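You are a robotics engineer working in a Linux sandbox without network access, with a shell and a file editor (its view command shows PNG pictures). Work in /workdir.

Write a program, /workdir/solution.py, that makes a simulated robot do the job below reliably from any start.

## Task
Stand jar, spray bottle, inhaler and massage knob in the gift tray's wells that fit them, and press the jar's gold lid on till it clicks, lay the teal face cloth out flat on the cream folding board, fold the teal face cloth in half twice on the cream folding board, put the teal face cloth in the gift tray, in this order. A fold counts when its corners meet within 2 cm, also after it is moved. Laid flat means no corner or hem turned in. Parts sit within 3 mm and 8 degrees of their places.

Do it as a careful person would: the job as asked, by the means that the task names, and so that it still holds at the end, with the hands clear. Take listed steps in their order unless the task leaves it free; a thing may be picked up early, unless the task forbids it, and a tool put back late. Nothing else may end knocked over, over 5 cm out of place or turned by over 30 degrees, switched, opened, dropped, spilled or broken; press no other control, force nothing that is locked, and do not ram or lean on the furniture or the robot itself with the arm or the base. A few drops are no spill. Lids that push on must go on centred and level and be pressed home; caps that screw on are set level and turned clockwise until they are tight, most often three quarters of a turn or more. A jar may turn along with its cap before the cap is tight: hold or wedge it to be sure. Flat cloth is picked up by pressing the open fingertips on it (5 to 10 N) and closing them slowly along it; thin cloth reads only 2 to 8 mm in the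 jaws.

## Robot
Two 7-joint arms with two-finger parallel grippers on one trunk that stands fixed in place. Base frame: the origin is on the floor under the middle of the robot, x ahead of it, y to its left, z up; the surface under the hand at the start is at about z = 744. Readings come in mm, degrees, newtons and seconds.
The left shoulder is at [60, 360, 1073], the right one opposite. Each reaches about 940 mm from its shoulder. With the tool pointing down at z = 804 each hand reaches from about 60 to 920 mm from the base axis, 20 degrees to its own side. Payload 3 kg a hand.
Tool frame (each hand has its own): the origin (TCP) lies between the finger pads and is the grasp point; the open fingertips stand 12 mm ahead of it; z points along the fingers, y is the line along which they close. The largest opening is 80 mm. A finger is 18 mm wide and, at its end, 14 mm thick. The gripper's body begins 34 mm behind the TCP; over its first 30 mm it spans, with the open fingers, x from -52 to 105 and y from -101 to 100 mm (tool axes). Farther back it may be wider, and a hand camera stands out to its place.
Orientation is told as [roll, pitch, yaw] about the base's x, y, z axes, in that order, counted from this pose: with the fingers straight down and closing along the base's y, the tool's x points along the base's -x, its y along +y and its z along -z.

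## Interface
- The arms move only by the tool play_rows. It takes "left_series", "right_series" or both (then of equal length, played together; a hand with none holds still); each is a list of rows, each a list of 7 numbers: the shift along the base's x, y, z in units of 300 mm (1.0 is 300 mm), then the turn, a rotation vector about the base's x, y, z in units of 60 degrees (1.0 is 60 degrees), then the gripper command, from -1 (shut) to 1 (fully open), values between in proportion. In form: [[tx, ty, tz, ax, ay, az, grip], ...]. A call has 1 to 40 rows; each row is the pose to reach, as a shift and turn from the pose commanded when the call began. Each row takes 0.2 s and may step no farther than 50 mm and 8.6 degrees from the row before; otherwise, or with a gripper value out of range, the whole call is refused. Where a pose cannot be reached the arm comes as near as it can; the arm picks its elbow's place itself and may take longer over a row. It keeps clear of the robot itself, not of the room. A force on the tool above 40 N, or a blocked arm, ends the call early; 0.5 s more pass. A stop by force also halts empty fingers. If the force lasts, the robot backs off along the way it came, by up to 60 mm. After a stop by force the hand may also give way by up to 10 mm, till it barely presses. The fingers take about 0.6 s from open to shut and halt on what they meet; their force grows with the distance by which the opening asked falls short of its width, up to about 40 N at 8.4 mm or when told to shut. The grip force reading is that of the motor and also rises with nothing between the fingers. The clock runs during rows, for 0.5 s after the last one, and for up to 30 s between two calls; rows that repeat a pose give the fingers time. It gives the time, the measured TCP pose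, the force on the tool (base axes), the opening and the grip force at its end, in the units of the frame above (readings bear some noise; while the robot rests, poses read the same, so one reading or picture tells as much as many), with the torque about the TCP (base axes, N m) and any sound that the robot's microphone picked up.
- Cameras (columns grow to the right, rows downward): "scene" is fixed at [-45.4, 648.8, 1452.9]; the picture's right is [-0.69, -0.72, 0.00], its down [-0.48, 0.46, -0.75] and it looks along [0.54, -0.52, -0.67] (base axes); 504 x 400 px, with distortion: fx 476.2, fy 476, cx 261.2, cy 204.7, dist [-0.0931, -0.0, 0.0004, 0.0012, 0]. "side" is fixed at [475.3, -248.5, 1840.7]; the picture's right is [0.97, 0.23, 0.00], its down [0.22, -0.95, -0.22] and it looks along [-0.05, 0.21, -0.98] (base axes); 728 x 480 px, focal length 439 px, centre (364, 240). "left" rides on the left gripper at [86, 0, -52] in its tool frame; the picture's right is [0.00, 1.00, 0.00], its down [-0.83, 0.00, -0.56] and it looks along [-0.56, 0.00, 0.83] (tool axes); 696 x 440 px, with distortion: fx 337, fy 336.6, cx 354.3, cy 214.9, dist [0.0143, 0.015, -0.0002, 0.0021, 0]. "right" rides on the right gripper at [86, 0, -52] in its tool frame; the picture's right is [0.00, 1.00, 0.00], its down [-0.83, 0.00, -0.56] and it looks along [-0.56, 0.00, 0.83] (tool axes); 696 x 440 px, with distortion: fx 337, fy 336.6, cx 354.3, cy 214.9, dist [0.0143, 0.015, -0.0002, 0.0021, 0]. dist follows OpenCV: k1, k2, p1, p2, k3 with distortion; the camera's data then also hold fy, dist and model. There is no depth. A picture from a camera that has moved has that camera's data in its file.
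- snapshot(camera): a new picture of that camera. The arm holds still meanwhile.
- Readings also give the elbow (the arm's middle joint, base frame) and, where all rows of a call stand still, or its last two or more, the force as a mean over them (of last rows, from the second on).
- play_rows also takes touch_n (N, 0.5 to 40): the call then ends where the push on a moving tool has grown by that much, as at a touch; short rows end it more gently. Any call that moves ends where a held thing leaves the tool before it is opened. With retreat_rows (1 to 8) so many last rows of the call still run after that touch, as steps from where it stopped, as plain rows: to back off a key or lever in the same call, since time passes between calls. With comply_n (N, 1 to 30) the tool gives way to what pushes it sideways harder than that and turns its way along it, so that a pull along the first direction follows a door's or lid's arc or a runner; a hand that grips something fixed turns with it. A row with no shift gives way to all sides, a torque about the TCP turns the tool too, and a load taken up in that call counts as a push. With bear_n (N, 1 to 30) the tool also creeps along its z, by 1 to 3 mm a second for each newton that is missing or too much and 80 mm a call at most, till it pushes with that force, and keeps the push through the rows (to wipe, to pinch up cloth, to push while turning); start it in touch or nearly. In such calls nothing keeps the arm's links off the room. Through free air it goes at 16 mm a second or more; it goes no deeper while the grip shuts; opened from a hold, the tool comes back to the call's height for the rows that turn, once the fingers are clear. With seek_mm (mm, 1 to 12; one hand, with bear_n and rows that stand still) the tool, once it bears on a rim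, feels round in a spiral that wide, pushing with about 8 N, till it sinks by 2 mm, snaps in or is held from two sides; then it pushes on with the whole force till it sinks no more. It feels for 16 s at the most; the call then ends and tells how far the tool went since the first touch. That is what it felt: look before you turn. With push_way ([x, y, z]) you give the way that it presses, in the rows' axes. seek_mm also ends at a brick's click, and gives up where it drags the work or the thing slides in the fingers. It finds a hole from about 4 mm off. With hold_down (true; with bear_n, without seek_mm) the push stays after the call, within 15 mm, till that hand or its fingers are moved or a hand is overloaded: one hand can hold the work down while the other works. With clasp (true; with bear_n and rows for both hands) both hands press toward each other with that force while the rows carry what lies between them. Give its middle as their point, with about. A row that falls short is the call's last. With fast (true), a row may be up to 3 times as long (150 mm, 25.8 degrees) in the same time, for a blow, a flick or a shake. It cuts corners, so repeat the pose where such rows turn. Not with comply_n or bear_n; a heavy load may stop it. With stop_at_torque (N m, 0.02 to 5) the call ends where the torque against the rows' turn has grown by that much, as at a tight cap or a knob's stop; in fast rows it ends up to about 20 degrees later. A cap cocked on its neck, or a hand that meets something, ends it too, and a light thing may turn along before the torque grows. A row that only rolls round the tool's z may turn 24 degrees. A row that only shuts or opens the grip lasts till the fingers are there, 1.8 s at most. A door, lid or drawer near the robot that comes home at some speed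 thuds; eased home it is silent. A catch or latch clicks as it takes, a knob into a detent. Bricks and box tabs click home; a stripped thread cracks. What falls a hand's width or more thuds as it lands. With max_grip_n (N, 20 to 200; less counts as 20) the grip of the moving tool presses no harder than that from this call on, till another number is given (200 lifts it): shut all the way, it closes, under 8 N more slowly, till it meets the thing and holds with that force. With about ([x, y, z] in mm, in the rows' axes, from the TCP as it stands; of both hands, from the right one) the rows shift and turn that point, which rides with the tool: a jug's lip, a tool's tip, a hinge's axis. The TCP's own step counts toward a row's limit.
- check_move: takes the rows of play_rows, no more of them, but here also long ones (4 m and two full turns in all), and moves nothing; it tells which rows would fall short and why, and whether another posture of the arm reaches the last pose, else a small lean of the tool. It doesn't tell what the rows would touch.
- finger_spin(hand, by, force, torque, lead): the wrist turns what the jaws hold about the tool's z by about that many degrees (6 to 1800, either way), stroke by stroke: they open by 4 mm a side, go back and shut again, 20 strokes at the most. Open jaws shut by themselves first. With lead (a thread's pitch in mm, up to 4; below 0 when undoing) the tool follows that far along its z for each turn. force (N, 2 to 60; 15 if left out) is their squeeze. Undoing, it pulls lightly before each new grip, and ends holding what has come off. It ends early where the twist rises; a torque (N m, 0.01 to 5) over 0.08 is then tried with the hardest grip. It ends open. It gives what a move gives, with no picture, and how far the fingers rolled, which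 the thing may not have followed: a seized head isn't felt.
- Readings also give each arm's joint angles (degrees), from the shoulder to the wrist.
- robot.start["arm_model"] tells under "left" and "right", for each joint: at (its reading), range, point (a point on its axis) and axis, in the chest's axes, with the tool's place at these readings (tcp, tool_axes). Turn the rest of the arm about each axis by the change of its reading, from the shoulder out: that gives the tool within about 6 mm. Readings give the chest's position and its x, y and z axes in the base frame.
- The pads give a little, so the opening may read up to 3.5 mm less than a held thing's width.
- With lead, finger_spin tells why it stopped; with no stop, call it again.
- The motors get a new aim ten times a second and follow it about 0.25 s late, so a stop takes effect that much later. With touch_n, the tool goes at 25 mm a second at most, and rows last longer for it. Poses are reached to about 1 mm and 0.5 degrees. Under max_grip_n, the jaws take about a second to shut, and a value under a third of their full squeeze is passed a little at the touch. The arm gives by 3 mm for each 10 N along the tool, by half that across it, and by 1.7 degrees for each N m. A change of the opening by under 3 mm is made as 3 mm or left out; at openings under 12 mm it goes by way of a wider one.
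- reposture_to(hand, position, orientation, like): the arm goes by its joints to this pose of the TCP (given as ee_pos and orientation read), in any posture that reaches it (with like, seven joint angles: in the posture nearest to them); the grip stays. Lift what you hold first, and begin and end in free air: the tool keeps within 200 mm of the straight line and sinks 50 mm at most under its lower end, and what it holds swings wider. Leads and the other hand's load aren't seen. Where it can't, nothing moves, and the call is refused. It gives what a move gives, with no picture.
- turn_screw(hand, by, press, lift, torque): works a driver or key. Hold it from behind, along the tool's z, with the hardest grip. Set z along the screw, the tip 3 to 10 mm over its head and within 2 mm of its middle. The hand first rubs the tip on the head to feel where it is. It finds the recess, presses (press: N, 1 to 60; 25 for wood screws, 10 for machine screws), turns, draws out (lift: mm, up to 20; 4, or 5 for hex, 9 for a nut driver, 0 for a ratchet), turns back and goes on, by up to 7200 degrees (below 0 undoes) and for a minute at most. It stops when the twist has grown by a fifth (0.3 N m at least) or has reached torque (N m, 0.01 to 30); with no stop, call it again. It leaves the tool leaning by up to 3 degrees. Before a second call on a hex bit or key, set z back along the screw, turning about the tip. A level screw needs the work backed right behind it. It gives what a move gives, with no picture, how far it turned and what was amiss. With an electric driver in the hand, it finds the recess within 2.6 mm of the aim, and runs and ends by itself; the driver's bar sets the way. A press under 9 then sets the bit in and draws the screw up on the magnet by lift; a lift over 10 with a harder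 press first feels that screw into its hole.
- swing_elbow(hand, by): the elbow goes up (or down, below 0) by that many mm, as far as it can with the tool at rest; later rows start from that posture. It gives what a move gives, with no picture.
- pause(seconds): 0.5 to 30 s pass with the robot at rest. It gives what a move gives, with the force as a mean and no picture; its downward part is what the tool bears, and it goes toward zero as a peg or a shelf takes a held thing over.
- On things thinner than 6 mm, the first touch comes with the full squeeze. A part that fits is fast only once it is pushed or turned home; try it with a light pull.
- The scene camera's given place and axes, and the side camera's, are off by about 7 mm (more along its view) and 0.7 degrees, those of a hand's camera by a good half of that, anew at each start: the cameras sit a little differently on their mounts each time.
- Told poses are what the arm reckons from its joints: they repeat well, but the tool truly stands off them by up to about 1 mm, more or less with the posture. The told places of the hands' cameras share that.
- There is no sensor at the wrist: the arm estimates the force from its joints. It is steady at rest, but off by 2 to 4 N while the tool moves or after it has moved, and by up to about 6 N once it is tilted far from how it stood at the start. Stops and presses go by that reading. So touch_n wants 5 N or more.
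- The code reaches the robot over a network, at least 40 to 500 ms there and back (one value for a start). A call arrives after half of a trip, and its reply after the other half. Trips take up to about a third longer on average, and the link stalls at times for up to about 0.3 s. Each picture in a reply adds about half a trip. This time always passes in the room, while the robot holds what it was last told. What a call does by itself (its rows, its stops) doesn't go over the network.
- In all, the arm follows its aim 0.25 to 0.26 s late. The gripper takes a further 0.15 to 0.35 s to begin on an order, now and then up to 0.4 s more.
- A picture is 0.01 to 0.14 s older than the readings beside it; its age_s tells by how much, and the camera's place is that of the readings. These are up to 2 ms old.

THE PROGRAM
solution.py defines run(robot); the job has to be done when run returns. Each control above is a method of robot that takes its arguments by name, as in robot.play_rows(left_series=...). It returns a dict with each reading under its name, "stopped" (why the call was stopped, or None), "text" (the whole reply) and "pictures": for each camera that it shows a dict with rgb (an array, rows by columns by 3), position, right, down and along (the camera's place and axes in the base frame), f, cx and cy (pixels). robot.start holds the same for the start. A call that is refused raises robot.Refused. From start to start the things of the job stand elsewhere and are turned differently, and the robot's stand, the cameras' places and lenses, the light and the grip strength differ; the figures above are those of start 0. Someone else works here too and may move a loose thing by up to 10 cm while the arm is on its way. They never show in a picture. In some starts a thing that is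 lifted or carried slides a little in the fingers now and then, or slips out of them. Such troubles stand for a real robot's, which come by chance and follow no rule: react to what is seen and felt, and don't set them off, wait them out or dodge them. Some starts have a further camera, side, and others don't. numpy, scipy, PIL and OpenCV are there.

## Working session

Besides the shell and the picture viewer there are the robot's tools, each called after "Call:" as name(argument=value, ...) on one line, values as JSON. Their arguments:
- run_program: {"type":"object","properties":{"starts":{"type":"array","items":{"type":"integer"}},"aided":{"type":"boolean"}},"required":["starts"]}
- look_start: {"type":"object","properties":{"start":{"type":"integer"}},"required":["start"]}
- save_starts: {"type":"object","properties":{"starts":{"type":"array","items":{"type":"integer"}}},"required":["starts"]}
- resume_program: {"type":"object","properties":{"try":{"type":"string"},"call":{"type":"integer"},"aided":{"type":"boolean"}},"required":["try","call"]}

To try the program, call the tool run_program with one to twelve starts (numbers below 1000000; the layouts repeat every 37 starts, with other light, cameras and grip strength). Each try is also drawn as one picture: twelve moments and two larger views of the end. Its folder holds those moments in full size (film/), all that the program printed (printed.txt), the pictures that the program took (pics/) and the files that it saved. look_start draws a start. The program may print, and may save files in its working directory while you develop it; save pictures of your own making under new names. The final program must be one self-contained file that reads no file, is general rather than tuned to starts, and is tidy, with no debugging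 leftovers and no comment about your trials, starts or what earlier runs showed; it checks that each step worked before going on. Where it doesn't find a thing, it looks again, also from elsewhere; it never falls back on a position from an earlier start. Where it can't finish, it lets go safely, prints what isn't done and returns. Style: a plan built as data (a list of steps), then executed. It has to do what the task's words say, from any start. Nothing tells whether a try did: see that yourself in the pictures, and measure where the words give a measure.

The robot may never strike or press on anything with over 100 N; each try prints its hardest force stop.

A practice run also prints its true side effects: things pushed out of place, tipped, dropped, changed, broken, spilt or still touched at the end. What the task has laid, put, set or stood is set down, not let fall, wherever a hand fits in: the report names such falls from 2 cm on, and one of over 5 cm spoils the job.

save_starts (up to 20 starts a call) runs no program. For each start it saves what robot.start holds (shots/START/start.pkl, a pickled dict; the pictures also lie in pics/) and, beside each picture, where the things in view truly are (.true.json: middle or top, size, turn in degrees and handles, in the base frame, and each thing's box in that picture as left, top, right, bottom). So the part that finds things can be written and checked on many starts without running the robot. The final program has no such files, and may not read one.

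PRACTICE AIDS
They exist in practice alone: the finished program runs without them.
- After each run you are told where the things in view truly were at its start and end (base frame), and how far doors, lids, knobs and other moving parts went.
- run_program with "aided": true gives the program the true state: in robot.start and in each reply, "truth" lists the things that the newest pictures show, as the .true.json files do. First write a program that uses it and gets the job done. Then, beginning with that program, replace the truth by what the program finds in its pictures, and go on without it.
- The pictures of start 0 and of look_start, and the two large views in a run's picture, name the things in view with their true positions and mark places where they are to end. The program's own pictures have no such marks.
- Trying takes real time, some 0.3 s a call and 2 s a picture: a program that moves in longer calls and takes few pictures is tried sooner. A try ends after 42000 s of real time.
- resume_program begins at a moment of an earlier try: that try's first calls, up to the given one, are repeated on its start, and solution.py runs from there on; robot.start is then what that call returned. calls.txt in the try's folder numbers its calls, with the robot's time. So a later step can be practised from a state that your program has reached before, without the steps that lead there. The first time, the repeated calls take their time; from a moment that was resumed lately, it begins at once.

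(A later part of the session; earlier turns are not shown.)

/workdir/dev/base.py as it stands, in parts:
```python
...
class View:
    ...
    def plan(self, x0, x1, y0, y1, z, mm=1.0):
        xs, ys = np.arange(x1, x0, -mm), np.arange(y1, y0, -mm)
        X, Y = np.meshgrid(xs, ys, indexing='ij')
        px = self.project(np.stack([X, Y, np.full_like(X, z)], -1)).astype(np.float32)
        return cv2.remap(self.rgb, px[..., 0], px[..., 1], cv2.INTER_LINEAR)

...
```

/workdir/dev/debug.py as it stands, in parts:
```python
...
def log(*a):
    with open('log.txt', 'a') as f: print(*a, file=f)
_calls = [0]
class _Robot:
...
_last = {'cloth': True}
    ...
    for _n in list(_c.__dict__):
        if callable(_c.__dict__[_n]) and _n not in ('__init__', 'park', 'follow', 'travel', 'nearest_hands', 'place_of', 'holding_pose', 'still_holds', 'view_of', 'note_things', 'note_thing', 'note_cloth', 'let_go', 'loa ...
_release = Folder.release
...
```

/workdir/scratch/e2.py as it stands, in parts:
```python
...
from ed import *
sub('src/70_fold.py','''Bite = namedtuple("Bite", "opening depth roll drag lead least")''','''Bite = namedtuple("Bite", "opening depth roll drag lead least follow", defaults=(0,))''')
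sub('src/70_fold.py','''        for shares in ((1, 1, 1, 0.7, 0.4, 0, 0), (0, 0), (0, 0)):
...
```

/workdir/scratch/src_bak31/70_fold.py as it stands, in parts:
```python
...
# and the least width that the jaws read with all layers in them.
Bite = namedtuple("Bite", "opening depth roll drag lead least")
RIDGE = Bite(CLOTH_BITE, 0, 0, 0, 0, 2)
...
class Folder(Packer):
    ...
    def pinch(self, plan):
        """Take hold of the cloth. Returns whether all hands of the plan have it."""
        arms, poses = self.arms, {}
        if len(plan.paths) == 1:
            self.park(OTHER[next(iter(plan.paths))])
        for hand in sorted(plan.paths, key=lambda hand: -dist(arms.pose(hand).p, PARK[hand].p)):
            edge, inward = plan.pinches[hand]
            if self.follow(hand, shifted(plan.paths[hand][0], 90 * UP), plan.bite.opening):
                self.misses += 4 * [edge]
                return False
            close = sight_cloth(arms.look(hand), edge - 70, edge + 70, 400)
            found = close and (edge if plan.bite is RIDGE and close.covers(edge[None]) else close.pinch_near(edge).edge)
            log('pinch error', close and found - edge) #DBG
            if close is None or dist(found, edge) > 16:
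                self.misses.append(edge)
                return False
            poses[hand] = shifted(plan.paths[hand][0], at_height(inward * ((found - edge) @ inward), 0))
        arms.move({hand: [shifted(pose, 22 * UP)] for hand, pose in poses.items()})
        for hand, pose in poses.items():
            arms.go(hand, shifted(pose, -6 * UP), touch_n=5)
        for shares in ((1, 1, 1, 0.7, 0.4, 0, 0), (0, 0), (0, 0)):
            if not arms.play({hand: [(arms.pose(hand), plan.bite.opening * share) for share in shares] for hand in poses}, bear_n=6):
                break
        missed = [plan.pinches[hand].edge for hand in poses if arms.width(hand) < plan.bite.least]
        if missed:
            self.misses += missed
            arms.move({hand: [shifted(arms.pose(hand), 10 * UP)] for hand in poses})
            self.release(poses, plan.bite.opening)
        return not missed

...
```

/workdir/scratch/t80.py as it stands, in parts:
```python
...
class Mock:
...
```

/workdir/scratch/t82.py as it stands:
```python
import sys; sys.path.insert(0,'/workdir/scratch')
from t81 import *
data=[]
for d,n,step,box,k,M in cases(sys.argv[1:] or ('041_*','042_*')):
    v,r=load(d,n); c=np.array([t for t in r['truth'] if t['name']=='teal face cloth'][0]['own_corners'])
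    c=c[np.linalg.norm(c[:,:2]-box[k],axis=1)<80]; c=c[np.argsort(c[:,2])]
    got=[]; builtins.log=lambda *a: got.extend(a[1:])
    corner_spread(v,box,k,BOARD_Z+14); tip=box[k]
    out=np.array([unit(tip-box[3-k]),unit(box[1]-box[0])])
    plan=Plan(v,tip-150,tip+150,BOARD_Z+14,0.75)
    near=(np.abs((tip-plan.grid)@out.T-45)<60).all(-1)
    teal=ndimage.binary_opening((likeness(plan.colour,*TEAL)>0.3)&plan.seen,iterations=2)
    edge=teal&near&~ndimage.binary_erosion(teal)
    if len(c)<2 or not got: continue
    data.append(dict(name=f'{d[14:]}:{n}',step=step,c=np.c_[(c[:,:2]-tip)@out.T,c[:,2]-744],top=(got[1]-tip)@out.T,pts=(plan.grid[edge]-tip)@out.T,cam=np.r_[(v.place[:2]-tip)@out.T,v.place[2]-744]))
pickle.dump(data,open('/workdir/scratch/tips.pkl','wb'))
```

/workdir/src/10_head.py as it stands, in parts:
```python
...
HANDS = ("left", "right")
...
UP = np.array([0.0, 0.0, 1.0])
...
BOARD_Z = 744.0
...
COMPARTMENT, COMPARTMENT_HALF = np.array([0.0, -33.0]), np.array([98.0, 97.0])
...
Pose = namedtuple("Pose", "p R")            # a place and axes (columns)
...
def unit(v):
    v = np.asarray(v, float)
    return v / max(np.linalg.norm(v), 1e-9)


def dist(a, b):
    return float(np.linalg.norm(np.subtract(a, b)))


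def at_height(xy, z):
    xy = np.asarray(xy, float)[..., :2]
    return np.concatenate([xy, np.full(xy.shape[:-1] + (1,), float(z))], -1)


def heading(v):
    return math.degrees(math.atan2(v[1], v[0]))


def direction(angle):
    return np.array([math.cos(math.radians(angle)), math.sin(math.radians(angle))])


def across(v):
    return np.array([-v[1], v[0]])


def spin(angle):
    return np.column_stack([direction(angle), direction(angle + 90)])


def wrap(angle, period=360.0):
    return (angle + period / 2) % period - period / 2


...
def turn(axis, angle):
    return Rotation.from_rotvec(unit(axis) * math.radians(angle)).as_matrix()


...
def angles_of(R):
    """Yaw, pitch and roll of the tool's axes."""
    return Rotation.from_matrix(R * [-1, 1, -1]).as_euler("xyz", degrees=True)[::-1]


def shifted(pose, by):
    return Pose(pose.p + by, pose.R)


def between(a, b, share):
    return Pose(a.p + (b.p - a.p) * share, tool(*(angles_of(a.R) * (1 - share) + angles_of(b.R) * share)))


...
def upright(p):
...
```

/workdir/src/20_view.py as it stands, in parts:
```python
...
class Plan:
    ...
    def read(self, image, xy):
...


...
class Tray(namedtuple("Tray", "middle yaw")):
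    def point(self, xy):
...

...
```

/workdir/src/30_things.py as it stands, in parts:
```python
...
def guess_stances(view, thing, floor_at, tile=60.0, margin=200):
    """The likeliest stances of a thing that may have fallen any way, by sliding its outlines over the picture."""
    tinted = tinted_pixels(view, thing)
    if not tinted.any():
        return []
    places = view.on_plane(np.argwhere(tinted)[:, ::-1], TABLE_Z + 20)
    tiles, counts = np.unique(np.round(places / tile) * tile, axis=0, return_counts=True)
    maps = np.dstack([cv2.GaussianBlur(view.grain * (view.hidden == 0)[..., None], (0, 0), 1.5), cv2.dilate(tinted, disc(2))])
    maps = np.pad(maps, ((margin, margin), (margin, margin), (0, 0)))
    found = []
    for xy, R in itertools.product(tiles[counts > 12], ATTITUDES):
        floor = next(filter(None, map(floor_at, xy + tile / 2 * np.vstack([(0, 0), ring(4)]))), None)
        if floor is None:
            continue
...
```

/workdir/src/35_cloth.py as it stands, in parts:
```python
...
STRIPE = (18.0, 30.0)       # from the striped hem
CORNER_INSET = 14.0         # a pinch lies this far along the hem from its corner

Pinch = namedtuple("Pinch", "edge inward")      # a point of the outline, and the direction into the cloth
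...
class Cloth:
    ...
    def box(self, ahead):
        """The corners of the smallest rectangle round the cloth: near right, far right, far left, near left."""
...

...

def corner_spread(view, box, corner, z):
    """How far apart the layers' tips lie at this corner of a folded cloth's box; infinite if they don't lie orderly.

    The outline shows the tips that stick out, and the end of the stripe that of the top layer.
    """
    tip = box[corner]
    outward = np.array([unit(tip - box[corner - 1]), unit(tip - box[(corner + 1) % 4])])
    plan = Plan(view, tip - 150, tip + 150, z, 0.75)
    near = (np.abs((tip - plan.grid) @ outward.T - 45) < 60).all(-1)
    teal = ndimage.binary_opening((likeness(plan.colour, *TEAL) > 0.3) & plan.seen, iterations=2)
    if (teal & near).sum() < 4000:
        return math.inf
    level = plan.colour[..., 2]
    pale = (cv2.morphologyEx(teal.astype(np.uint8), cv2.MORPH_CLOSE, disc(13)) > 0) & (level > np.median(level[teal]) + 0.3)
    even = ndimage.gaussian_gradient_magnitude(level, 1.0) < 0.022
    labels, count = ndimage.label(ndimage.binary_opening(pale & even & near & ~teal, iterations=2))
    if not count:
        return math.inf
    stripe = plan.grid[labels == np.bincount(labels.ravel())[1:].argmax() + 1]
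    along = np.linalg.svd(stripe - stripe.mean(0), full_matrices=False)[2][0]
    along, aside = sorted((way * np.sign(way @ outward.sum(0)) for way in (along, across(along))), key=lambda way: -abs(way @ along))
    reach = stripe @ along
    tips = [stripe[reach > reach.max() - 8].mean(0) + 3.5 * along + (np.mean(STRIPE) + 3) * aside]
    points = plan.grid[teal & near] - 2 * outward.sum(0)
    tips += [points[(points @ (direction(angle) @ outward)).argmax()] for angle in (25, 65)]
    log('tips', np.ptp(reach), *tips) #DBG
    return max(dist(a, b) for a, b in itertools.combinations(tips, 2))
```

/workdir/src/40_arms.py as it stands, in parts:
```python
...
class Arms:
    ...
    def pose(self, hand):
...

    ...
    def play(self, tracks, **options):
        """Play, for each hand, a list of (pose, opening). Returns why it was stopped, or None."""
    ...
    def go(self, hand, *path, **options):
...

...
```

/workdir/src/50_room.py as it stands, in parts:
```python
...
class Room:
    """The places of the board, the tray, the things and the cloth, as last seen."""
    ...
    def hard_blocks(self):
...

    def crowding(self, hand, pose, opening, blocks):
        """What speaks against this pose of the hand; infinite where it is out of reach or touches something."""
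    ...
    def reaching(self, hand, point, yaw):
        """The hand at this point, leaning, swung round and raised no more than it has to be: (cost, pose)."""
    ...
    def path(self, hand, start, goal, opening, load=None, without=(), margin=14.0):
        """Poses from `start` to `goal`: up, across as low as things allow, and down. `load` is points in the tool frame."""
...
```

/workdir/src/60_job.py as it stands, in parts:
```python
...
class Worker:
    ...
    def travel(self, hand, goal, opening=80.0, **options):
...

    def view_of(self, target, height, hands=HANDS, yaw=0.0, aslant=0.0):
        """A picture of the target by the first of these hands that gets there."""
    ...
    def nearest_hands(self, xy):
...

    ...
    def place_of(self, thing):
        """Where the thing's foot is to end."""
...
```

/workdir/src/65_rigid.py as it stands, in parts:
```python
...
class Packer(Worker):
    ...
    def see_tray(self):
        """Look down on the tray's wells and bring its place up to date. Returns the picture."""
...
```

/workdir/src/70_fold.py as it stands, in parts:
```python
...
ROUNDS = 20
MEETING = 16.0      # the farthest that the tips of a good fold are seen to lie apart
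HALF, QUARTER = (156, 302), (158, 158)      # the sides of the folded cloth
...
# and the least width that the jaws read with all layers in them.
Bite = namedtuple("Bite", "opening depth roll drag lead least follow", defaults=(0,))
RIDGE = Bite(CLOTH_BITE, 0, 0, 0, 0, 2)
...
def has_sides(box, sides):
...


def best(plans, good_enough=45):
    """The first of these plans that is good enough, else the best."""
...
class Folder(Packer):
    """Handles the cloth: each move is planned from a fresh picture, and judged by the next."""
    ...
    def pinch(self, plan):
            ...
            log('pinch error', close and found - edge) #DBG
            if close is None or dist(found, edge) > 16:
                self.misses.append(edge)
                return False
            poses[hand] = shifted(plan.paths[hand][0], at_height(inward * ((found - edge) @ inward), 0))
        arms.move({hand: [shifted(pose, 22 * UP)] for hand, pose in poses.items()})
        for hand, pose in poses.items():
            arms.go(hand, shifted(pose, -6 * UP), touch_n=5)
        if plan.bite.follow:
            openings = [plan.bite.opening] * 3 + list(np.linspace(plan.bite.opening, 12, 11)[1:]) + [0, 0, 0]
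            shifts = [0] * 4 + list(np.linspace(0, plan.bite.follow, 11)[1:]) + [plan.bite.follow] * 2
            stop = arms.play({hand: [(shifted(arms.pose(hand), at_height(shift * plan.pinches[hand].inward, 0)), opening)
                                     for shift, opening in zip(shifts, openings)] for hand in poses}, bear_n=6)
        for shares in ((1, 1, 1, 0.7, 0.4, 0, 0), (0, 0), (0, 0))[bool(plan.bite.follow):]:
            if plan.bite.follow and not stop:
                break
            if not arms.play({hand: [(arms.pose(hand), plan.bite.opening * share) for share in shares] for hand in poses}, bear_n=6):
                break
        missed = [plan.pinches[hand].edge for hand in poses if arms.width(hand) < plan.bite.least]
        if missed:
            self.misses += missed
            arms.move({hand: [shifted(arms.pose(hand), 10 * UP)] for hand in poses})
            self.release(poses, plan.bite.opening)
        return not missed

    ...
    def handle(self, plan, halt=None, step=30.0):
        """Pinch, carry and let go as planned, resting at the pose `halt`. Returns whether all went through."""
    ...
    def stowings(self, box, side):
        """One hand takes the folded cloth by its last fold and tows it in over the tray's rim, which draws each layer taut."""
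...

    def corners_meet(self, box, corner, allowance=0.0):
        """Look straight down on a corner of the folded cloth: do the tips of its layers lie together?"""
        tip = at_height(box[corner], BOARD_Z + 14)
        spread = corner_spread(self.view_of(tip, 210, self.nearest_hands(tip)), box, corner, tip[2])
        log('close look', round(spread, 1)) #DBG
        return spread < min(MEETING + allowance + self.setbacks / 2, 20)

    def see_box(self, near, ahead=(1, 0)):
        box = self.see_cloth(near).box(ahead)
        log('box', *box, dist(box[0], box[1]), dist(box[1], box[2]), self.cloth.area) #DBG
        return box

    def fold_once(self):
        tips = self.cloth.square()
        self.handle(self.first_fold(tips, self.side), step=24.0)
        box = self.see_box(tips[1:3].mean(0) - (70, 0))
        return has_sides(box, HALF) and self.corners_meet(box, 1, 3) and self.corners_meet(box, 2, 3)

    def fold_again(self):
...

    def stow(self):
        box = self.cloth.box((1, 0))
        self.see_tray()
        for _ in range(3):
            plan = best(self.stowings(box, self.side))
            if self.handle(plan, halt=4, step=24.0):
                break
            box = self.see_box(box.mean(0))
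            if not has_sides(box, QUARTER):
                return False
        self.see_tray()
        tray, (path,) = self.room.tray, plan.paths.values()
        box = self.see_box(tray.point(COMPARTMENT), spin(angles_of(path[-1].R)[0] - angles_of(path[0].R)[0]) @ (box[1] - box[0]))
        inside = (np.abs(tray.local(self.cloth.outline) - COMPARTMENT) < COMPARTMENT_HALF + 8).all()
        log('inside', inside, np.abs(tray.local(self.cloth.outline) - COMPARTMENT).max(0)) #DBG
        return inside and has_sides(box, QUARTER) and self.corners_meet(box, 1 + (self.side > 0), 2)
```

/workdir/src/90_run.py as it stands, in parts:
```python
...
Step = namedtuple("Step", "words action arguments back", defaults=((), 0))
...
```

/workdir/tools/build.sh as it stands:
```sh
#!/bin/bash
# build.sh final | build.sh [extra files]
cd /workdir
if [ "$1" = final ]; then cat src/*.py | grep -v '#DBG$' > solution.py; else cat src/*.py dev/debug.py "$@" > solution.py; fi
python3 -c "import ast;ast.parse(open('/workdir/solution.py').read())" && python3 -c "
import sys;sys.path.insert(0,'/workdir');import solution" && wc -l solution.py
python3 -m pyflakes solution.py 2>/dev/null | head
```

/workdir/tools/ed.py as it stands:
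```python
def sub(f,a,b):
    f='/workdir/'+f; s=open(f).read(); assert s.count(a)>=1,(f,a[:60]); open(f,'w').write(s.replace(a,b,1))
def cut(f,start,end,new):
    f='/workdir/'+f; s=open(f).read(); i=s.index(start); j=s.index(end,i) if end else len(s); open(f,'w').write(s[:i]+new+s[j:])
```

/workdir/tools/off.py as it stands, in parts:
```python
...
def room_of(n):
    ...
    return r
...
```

```bash
cd /workdir; cp -r src scratch/src_bak32; python3 - <<'EOF'
import sys; sys.path.insert(0,'tools')
from ed import *
f='src/70_fold.py'
sub(f,'Bite = namedtuple("Bite", "opening depth roll drag lead least follow", defaults=(0,))','Bite = namedtuple("Bite", "opening depth roll drag lead least")')
s=open(f).read()
a=s.index('        if plan.bite.follow:\n'); b=s.index('            if not arms.play({hand: [(arms.pose(hand), plan.bite.opening * share)')
s=s[:a]+'        for shares in ((1, 1, 1, 0.7, 0.4, 0, 0), (0, 0), (0, 0)):\n'+s[b:]
a=s.index('    def corners_meet('); b=s.index('    def see_box(')
s=s[:a]+'''    def see_tips(self, box, corner):
        """Look down on a corner of the folded cloth for the tips of its layers."""
        tip = at_height(box[corner], BOARD_Z + 17)
        return layer_tips(self.view_of(tip, 210, self.nearest_hands(tip)), box, corner, tip[2])

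    def corners_meet(self, box, corner, limit=MEETING):
        tips = self.see_tips(box, corner)
        log('close look', round(spread(tips), 1)) #DBG
        return spread(tips) < limit

'''+s[b:]
s=s.replace('self.corners_meet(box, 1, 3) and self.corners_meet(box, 2, 3)','self.corners_meet(box, 1, 20.5) and self.corners_meet(box, 2, 20.5)')
s=s.replace('MEETING = 16.0 ','MEETING = 19.0 ')
s=s.replace('''    def stow(self):
''','''    def slide(self, box, shift, change):
        """Shift the folded cloth, and turn it about its middle, under the shut fingertips. Its layers go as one."""
        arms, room, ways = self.arms, self.room, []
        for hand, yaw in itertools.product(HANDS, (0, 45, -45, 90, -90)):
            cost, start = room.reaching(hand, at_height(box.mean(0), BOARD_Z + 27), yaw)
            end = Pose(start.p + at_height(shift, 0), turn(UP, change) @ start.R)
            ways.append((cost + room.crowding(hand, end, 0, room.hard_blocks()) + abs(yaw) / 10, hand, start, end))
        cost, hand, start, end = min(ways, key=first)
        if cost == math.inf or self.travel(hand, shifted(start, 35 * UP), 0.0):
            return
        arms.go(hand, shifted(start, 12 * UP))
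        arms.go(hand, shifted(start, -10 * UP), touch_n=5)
        sunk = arms.pose(hand).p - start.p
        arms.play({hand: [(shifted(between(start, end, share), sunk), 0.0) for share in (0, *np.linspace(0, 1, 11), 1)]},
                  bear_n=4, push_way=[0, 0, -1])
        arms.go(hand, shifted(arms.pose(hand), 50 * UP), step=20.0)

    def stow(self):
''')
s=s.replace("        return inside and has_sides(box, QUARTER) and self.corners_meet(box, 1 + (self.side > 0), 2)","        self.stowed = box\n        return inside and has_sides(box, QUARTER) and self.corners_meet(box, 1 + (self.side > 0), 17)")
open(f,'w').write(s)
f='src/35_cloth.py'
s=open(f).read()
s=s.replace('''def corner_spread(view, box, corner, z):
    """How far apart the layers' tips lie at this corner of a folded cloth's box; infinite if they don't lie orderly.
''','''def layer_tips(view, box, corner, z):
    """The tips of the layers at this corner of a folded cloth's box; none if they don't lie orderly.
''')
s=s.replace("        return math.inf\n    level","        return []\n    level").replace("    if not count:\n        return math.inf","    if not count:\n        return []")
a=s.index('    points = plan.grid[teal & near]')
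s=s[:a]+'''    points = plan.grid[teal & near]
    for way in (direction(15) @ outward, direction(75) @ outward):
        tips.append(points[(points @ way).argmax()] + TIP_ROUNDING * (outward.sum(0) - way))
    log('tips', np.ptp(reach), *tips) #DBG
    return tips


def spread(tips):
    return max((dist(a, b) for a, b in itertools.combinations(tips, 2)), default=math.inf)
'''
s=s.replace("CORNER_INSET = 14.0 ","TIP_ROUNDING = 7.0\nCORNER_INSET = 14.0 ")
open(f,'w').write(s)
EOF
grep -n "spread\b" src/*.py | grep -v "^src/35\|^src/70"; sed -i 's/corner_spread(v,box,k,BOARD_Z+14)/spread(layer_tips(v,box,k,BOARD_Z+17))/' scratch/t81.py scratch/t82.py; sed -i 's/BOARD_Z+14/BOARD_Z+17/' scratch/t82.py; python3 scratch/t81.py > scratch/t81.txt; for s in once gain stow; do grep $s scratch/t81.txt | awk '$6>11||$8>11{print $6":"$8}' | sort -n | tr '\n' ' '; echo; done
```

```text
src/10_head.py:2:that is spread on the folding board, folded twice and laid into the tray's compartment.
src/20_view.py:11:def likeness(colour, tint, spread):
src/20_view.py:13:    return np.exp(-0.5 * (((colour[..., :2] - np.float32(tint)) / np.float32(spread)) ** 2).sum(-1))
src/20_view.py:233:WOOD = (0.19, -0.26), (0.07, 0.09)      # a tint and its spread
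src/30_things.py:16:    def __init__(self, name, profile, tint, spread, tinted, grip_height, grip_width):
src/30_things.py:17:        self.name, self.tint, self.spread, self.tinted = name, tint, spread, tinted
src/30_things.py:200:    return float((likeness(values, thing.tint, thing.spread)[seen] > 0.3).sum() / max(seen.sum(), 0.4 * len(points)))
src/30_things.py:204:    mask = (likeness(view.colour, thing.tint, thing.spread) > 0.3) & (view.hidden == 0)
10:14 10:15 10:16 11:13 11:15 12:11 12:12 12:17 12:17 12:9 13:10 13:10 13:12 13:12 13:15 13:18 14:11 14:17 14:21 15:15 15:6 16:16 16:18 16:21 18:21 28:25 30:28 
8:13 8:13 8:16 10:13 10:14 11:15 11:15 11:19 12:14 13:11 13:13 13:16 14:13 14:16 14:8 15:53 16:15 17:16 18:12 18:18 18:21 19:10 19:13 21:62 34:86 
7:16 14:10 14:13 17:11 18:14 18:21 19:22 20:24 24:21 24:24 29:24 30:14 42:36 
```

```bash
cd /workdir; sed -i 's/^def spread(tips)/def scatter(tips)/' src/35_cloth.py; sed -i 's/spread(tips)/scatter(tips)/; s/self.corners_meet(box, 1, 20.5) and self.corners_meet(box, 2, 20.5)/self.corners_meet(box, 1, 23) and self.corners_meet(box, 2, 23)/' src/70_fold.py; sed -i 's/spread(layer_tips/scatter(layer_tips/' scratch/t81.py scratch/t82.py
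cat > dev/tuck.py <<'EOF'

# tuck experiments: slide the stowed cloth against the tray's walls; stow it anew from within the tray
_last.update(limit=1050)
_k = [None]
def _corners():
    c = [t for t in _last['truth'] if t['name'] == 'teal face cloth']
    return np.array(c[0]['own_corners']) if c else np.zeros((4, 3))
def _spread(c): return max(dist(a[:2], b[:2]) for a, b in itertools.combinations(c, 2))
def _tucks(self):
    if _k[0] is None: _k[0] = int(abs(self.arms.robot.start['left_ee_pos'][0] * 10))
    corner = 1 + (self.side > 0)
    for n in range(8):
        box = self.stowed; tray = self.room.tray
        if not has_sides(box, QUARTER) or _spread(_corners()) > 45: return False
        _k[0] += 1; gap = (2, 8)[_k[0] % 2]; back = _k[0] % 3 == 0
        axes = [direction(tray.yaw + a) for a in (0, 90, 180, 270)]
        own = np.array([unit(box[corner] - box[3 - corner]), unit(box[1] - box[0])])
        out = np.array([max(axes, key=lambda a: a @ w) for w in own])
        nook = tray.point(COMPARTMENT) + 98 * out.sum(0)
        order = np.argsort(_corners()[:, 2])
        def show(tag, tips, box):
            c = _corners()[order]
            log('TUCK', n, tag, f'#{_calls[0]}', 'T', round(_spread(c)), 'M', round(min(scatter(tips), 99)), 'u', ((c[:, :2] - nook) @ out[0]).round().astype(int).tolist(),
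                'v', ((c[:, :2] - nook) @ out[1]).round().astype(int).tolist(), 'z', (c[:, 2] - 744).astype(int).tolist(), 'box', ((box[corner] - nook) @ out.T).round(),
                'est', *[((t - nook) @ out.T).round().astype(int).tolist() for t in tips])
        tips = self.see_tips(box, corner)
        change = wrap(heading(out[0]) - heading(own[0]))
        log('TUCK', n, 'gap', gap, 'turn', round(change), 'insert' if out[1] @ direction(tray.yaw + 90) > 0.5 else 'wall', 'nook', nook, 'out', *out)
        show('stowed', tips, box)
        for axis in (0, 1):
            middle = box.mean(0); turned = lambda p: middle + spin(change) @ (p - middle)
            edge = max((turned(p) - nook) @ out[axis] for p in box)
            short = min([(turned(t) - nook) @ out[axis] for t in tips] or [edge - 15])
            push = min(-short - gap, -edge + (28, 20)[axis])
            self.slide(box, push * out[axis], change)
            box = self.see_box(middle, out[1]); tips = self.see_tips(box, corner)
            show(f'{"uv"[axis]}{push:+.0f}/{push + edge:+.0f}', tips, box); change = 0
        if back:
            self.slide(box, -20 * out.sum(0), 0)
            box = self.see_box(middle, out[1]); show('back', self.see_tips(box, corner), box)
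        self.see_tray(); log('TUCK tray moved', (self.room.tray.middle - tray.middle).round(1), round(self.room.tray.yaw - tray.yaw, 1))
        if not has_sides(box, QUARTER): return False
        plan = best(self.stowings(box, self.side))
        log('TUCK restow', round(min(plan.cost, 9999)))
        if plan.cost == math.inf: return False
        self.handle(plan, halt=4, step=24.0); (path,) = plan.paths.values()
        self.stowed = self.see_box(tray.point(COMPARTMENT), spin(angles_of(path[-1].R)[0] - angles_of(path[0].R)[0]) @ (box[1] - box[0]))
    return False
def _stow(self):
    self.stowed = None; keep = self.corners_meet; self.corners_meet = lambda *a: True
    try: Folder.stow(self)
    finally: del self.corners_meet
    return self.stowed is not None
def _fold2(self):
    Folder.fold_again(self); return has_sides(self.cloth.box((1, 0)), QUARTER) and _spread(_corners()) < 26
PLAN = PLAN[:10] + [Step('fold2', _fold2, back=2), Step('stow', _stow, back=3), Step('tucks', _tucks, back=4)]
MOST_SETBACKS = 50
EOF
sed -i "s/'at_place', 'see_box',/'at_place', 'see_box', 'see_tips',/" dev/debug.py; tools/build.sh dev/tuck.py
cat > scratch/t84.py <<'EOF'
exec(open('/workdir/scratch/t80.py').read().split('for n in (16')[0])
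for n in (16,11,3,7,26,1,15):
  for side in (1,-1):
    m=S._Robot(Mock()); f=S.Folder(m); f.room=S.Room(room_of(n).board); f.room.tray=S.Tray(*room_of(n).tray); f.placed=set(S.THINGS); f.side=side
    f.room.stances={t:S.upright(f.place_of(t)) for t in S.THINGS}
    tray=f.room.tray; c=tray.point(COMPARTMENT); way=min((direction(tray.yaw),-direction(tray.yaw)),key=lambda w:w[1]); ahead=side*across(way)
    box=c+np.array([(-78,-78),(78,-78),(78,78),(-78,78)])@np.array([ahead,across(ahead)]); k=1+(side>0)
    TR=[dict(name='teal face cloth',own_corners=[[*(box[k]+(-j*4,j*3)),746+3*j] for j in range(4)],lies_open=0,top_z=760)]; S._last['truth']=TR
    class C:
        def box(s,a): return box
        def pinch_near(s,e): return Pinch(e,None)
    cnt=[0]
    def see_tips(*a):
        cnt[0]+=1
        if cnt[0]>5: raise KeyboardInterrupt
        return [box[k],box[k]+0.15*(c-box[k])]
    f.cloth=C(); f.see_box=lambda *a: box; f.arms.look=lambda h: None; S.sight_cloth=lambda *a: C(); f.see_tips=see_tips; f.see_tray=lambda:None; f.stowed=box
    open('log.txt','w')
    try: S._tucks(f)
    except KeyboardInterrupt: pass
    print(n,side,flush=True); os.system("grep -E '^(TUCK . gap|TUCK re|EXC)|push_way' log.txt | head -4 | cut -c1-130")
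EOF
python3 scratch/t84.py 2>&1 | tail -70
```

```text
2389 solution.py
16 1
TUCK 0 gap 8 turn 0 insert nook [643.  100.5] out [0.1 1. ] [ 1.  -0.1]
#4 [4.0 +0s] 13 {'bear_n': 4, 'push_way': [0, 0, -1]} L [np.float64(541.2855875160569), np.float64(31.394606529700557), np.float64
#9 [9.0 +0s] 13 {'bear_n': 4, 'push_way': [0, 0, -1]} L [np.float64(563.7127453267826), np.float64(6.4867243930593705), np.float64
TUCK restow 9999
16 -1
TUCK 0 gap 2 turn 0 wall nook [447.3 110.7] out [0.1 1. ] [-1.   0.1]
#14 [4.0 +0s] 13 {'bear_n': 4, 'push_way': [0, 0, -1]} L [np.float64(541.5996032535146), np.float64(37.38638373822797), np.float64
#19 [9.0 +0s] 13 {'bear_n': 4, 'push_way': [0, 0, -1]} L [np.float64(510.3859281708883), np.float64(9.28146445643257), np.float64(
TUCK restow 9999
11 1
TUCK 0 gap 8 turn 0 wall nook [ 838.7 -224.7] out [0.2 1. ] [ 1.  -0.2]
#24 [4.0 +0s] 13 {'bear_n': 4, 'push_way': [0, 0, -1]} R [np.float64(730.301212061093), np.float64(-282.75412367422285), np.float6
#29 [9.0 +0s] 13 {'bear_n': 4, 'push_way': [0, 0, -1]} R [np.float64(750.0019289117442), np.float64(-309.86983416778105), np.float
#34 [14.0 +0s] 13 {'bear_n': 4, 'push_way': [0, 0, -1]} R [np.float64(703.7112591269322), np.float64(-322.78741485742574), np.floa
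11 -1
TUCK 0 gap 2 turn 0 insert nook [ 645.1 -194. ] out [0.2 1. ] [-1.   0.2]
#39 [4.0 +0s] 13 {'bear_n': 4, 'push_way': [0, 0, -1]} R [np.float64(731.2398188513345), np.float64(-276.82799363065203), np.float
#44 [9.0 +0s] 13 {'bear_n': 4, 'push_way': [0, 0, -1]} R [np.float64(697.2593715239639), np.float64(-301.51623373463275), np.float
TUCK restow 9999
3 1
TUCK 0 gap 8 turn 0 insert nook [ 681.4 -133.5] out [-0.3  1. ] [1.  0.3]
#49 [4.0 +0s] 13 {'bear_n': 4, 'push_way': [0, 0, -1]} R [np.float64(605.9904363635311), np.float64(-230.64858640533225), np.float
#54 [9.0 +0s] 13 {'bear_n': 4, 'push_way': [0, 0, -1]} R [np.float64(635.0168898155117), np.float64(-247.40701711945343), np.float
TUCK restow 9999
3 -1
TUCK 0 gap 2 turn 0 wall nook [ 492.1 -184.2] out [-0.3  1. ] [-1.  -0.3]
#59 [4.0 +0s] 13 {'bear_n': 4, 'push_way': [0, 0, -1]} R [np.float64(604.437522092916), np.float64(-224.85303144759786), np.float6
#64 [9.0 +0s] 13 {'bear_n': 4, 'push_way': [0, 0, -1]} R [np.float64(583.4364506916755), np.float64(-261.22795412792806), np.float
#69 [14.0 +0s] 13 {'bear_n': 4, 'push_way': [0, 0, -1]} R [np.float64(636.6193451602926), np.float64(-267.6831641121141), np.float
7 1
TUCK 0 gap 8 turn 0 wall nook [ 799.7 -142. ] out [0.2 1. ] [ 1.  -0.2]
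#74 [4.0 +0s] 13 {'bear_n': 4, 'push_way': [0, 0, -1]} R [np.float64(687.4855521258623), np.float64(-192.33081425793756), np.float
#79 [9.0 +0s] 13 {'bear_n': 4, 'push_way': [0, 0, -1]} R [np.float64(705.2467826733229), np.float64(-220.75472478129717), np.float
TUCK restow 9999
7 -1
TUCK 0 gap 2 turn 0 insert nook [608.7 -97.9] out [0.2 1. ] [-1.   0.2]
#84 [4.0 +0s] 13 {'bear_n': 4, 'push_way': [0, 0, -1]} R [np.float64(688.8352584519255), np.float64(-186.48459386922605), np.float
#89 [9.0 +0s] 13 {'bear_n': 4, 'push_way': [0, 0, -1]} R [np.float64(653.2154212137913), np.float64(-208.7423384793348), np.float6
TUCK restow 9999
26 1
TUCK 0 gap 8 turn 0 insert nook [729.3  55.1] out [-0.  1.] [1. 0.]
#94 [4.0 +0s] 13 {'bear_n': 4, 'push_way': [0, 0, -1]} L [np.float64(632.5914040272755), np.float64(-20.879539037223854), np.float
#99 [9.0 +0s] 13 {'bear_n': 4, 'push_way': [0, 0, -1]} L [np.float64(656.7014164350455), np.float64(-44.16230737986673), np.float6
#104 [14.0 +0s] 13 {'bear_n': 4, 'push_way': [0, 0, -1]} L [np.float64(613.357120285457), np.float64(-64.92193144430384), np.float
26 -1
TUCK 0 gap 2 turn 0 wall nook [533.3  51.7] out [-0.  1.] [-1. -0.]
#109 [4.0 +0s] 13 {'bear_n': 4, 'push_way': [0, 0, -1]} L [np.float64(632.4866895886518), np.float64(-14.88045286628558), np.float
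#114 [9.0 +0s] 13 {'bear_n': 4, 'push_way': [0, 0, -1]} L [np.float64(603.3095495136943), np.float64(-45.09426588361768), np.float
TUCK restow 9999
1 1
TUCK 0 gap 8 turn 0 insert nook [ 755.7 -194.1] out [0. 1.] [ 1. -0.]
#119 [4.0 +0s] 13 {'bear_n': 4, 'push_way': [0, 0, -1]} R [np.float64(656.4186480924027), np.float64(-266.72768021236317), np.floa
#124 [9.0 +0s] 13 {'bear_n': 4, 'push_way': [0, 0, -1]} R [np.float64(679.7014164350456), np.float64(-290.8376926201333), np.float
TUCK restow 9999
1 -1
TUCK 0 gap 2 turn 0 wall nook [ 559.7 -190.7] out [0. 1.] [-1.  0.]
#129 [4.0 +0s] 13 {'bear_n': 4, 'push_way': [0, 0, -1]} R [np.float64(656.5233625310265), np.float64(-260.7285940414248), np.float
#134 [9.0 +0s] 13 {'bear_n': 4, 'push_way': [0, 0, -1]} R [np.float64(626.3095495136944), np.float64(-289.90573411638235), np.floa
#139 [14.0 +0s] 13 {'bear_n': 4, 'push_way': [0, 0, -1]} R [np.float64(675.6529318342212), np.float64(-310.7700726194431), np.floa
15 1
TUCK 0 gap 8 turn 0 wall nook [ 768.  -151.2] out [0.2 1. ] [ 1.  -0.2]
#144 [4.0 +0s] 13 {'bear_n': 4, 'push_way': [0, 0, -1]} R [np.float64(658.6141176601092), np.float64(-207.3904461166194), np.float
#149 [9.0 +0s] 13 {'bear_n': 4, 'push_way': [0, 0, -1]} R [np.float64(677.8385995957922), np.float64(-234.84585167371495), np.floa
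TUCK restow 9999
15 -1
TUCK 0 gap 2 turn 0 insert nook [ 575.  -117.2] out [0.2 1. ] [-1.   0.2]
#154 [4.0 +0s] 13 {'bear_n': 4, 'push_way': [0, 0, -1]} R [np.float64(659.6560067261107), np.float64(-201.48159959854613), np.floa
#159 [9.0 +0s] 13 {'bear_n': 4, 'push_way': [0, 0, -1]} R [np.float64(625.2498655849404), np.float64(-225.57303898630087), np.floa
TUCK restow 9999
```

```bash
cd /workdir; python3 - <<'EOF'
import sys; sys.path.insert(0,'tools')
from ed import *
sub('dev/tuck.py',"show('back', self.see_tips(box, corner), box)\n","show('back', self.see_tips(box, corner), box)\n            self.slide(box, 12 * out[0], 0); box = self.see_box(middle, out[1])\n")
sub('scratch/t84.py',"box=c+np.array","box=c-28*way+np.array")
sub('scratch/t84.py',"grep -E '^(TUCK . gap|TUCK re|EXC)|push_way' log.txt | head -4","grep -E '^(TUCK re|EXC)' log.txt | head -1")
sub('scratch/t84.py',"print(n,side,flush=True)","print(n,side,end=' ',flush=True)")
EOF
tools/build.sh dev/tuck.py; python3 scratch/t84.py 2>&1 | tail -30
```

```text
2390 solution.py
16 1 TUCK restow 1
16 -1 TUCK restow 1
11 1 TUCK restow 1
11 -1 TUCK restow 1
3 1 TUCK restow 1
3 -1 TUCK restow 1
7 1 TUCK restow 19
7 -1 TUCK restow 19
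26 1 TUCK restow 10
26 -1 TUCK restow 10
1 1 TUCK restow 1
1 -1 TUCK restow 1
15 1 TUCK restow 171
15 -1 TUCK restow 171
```

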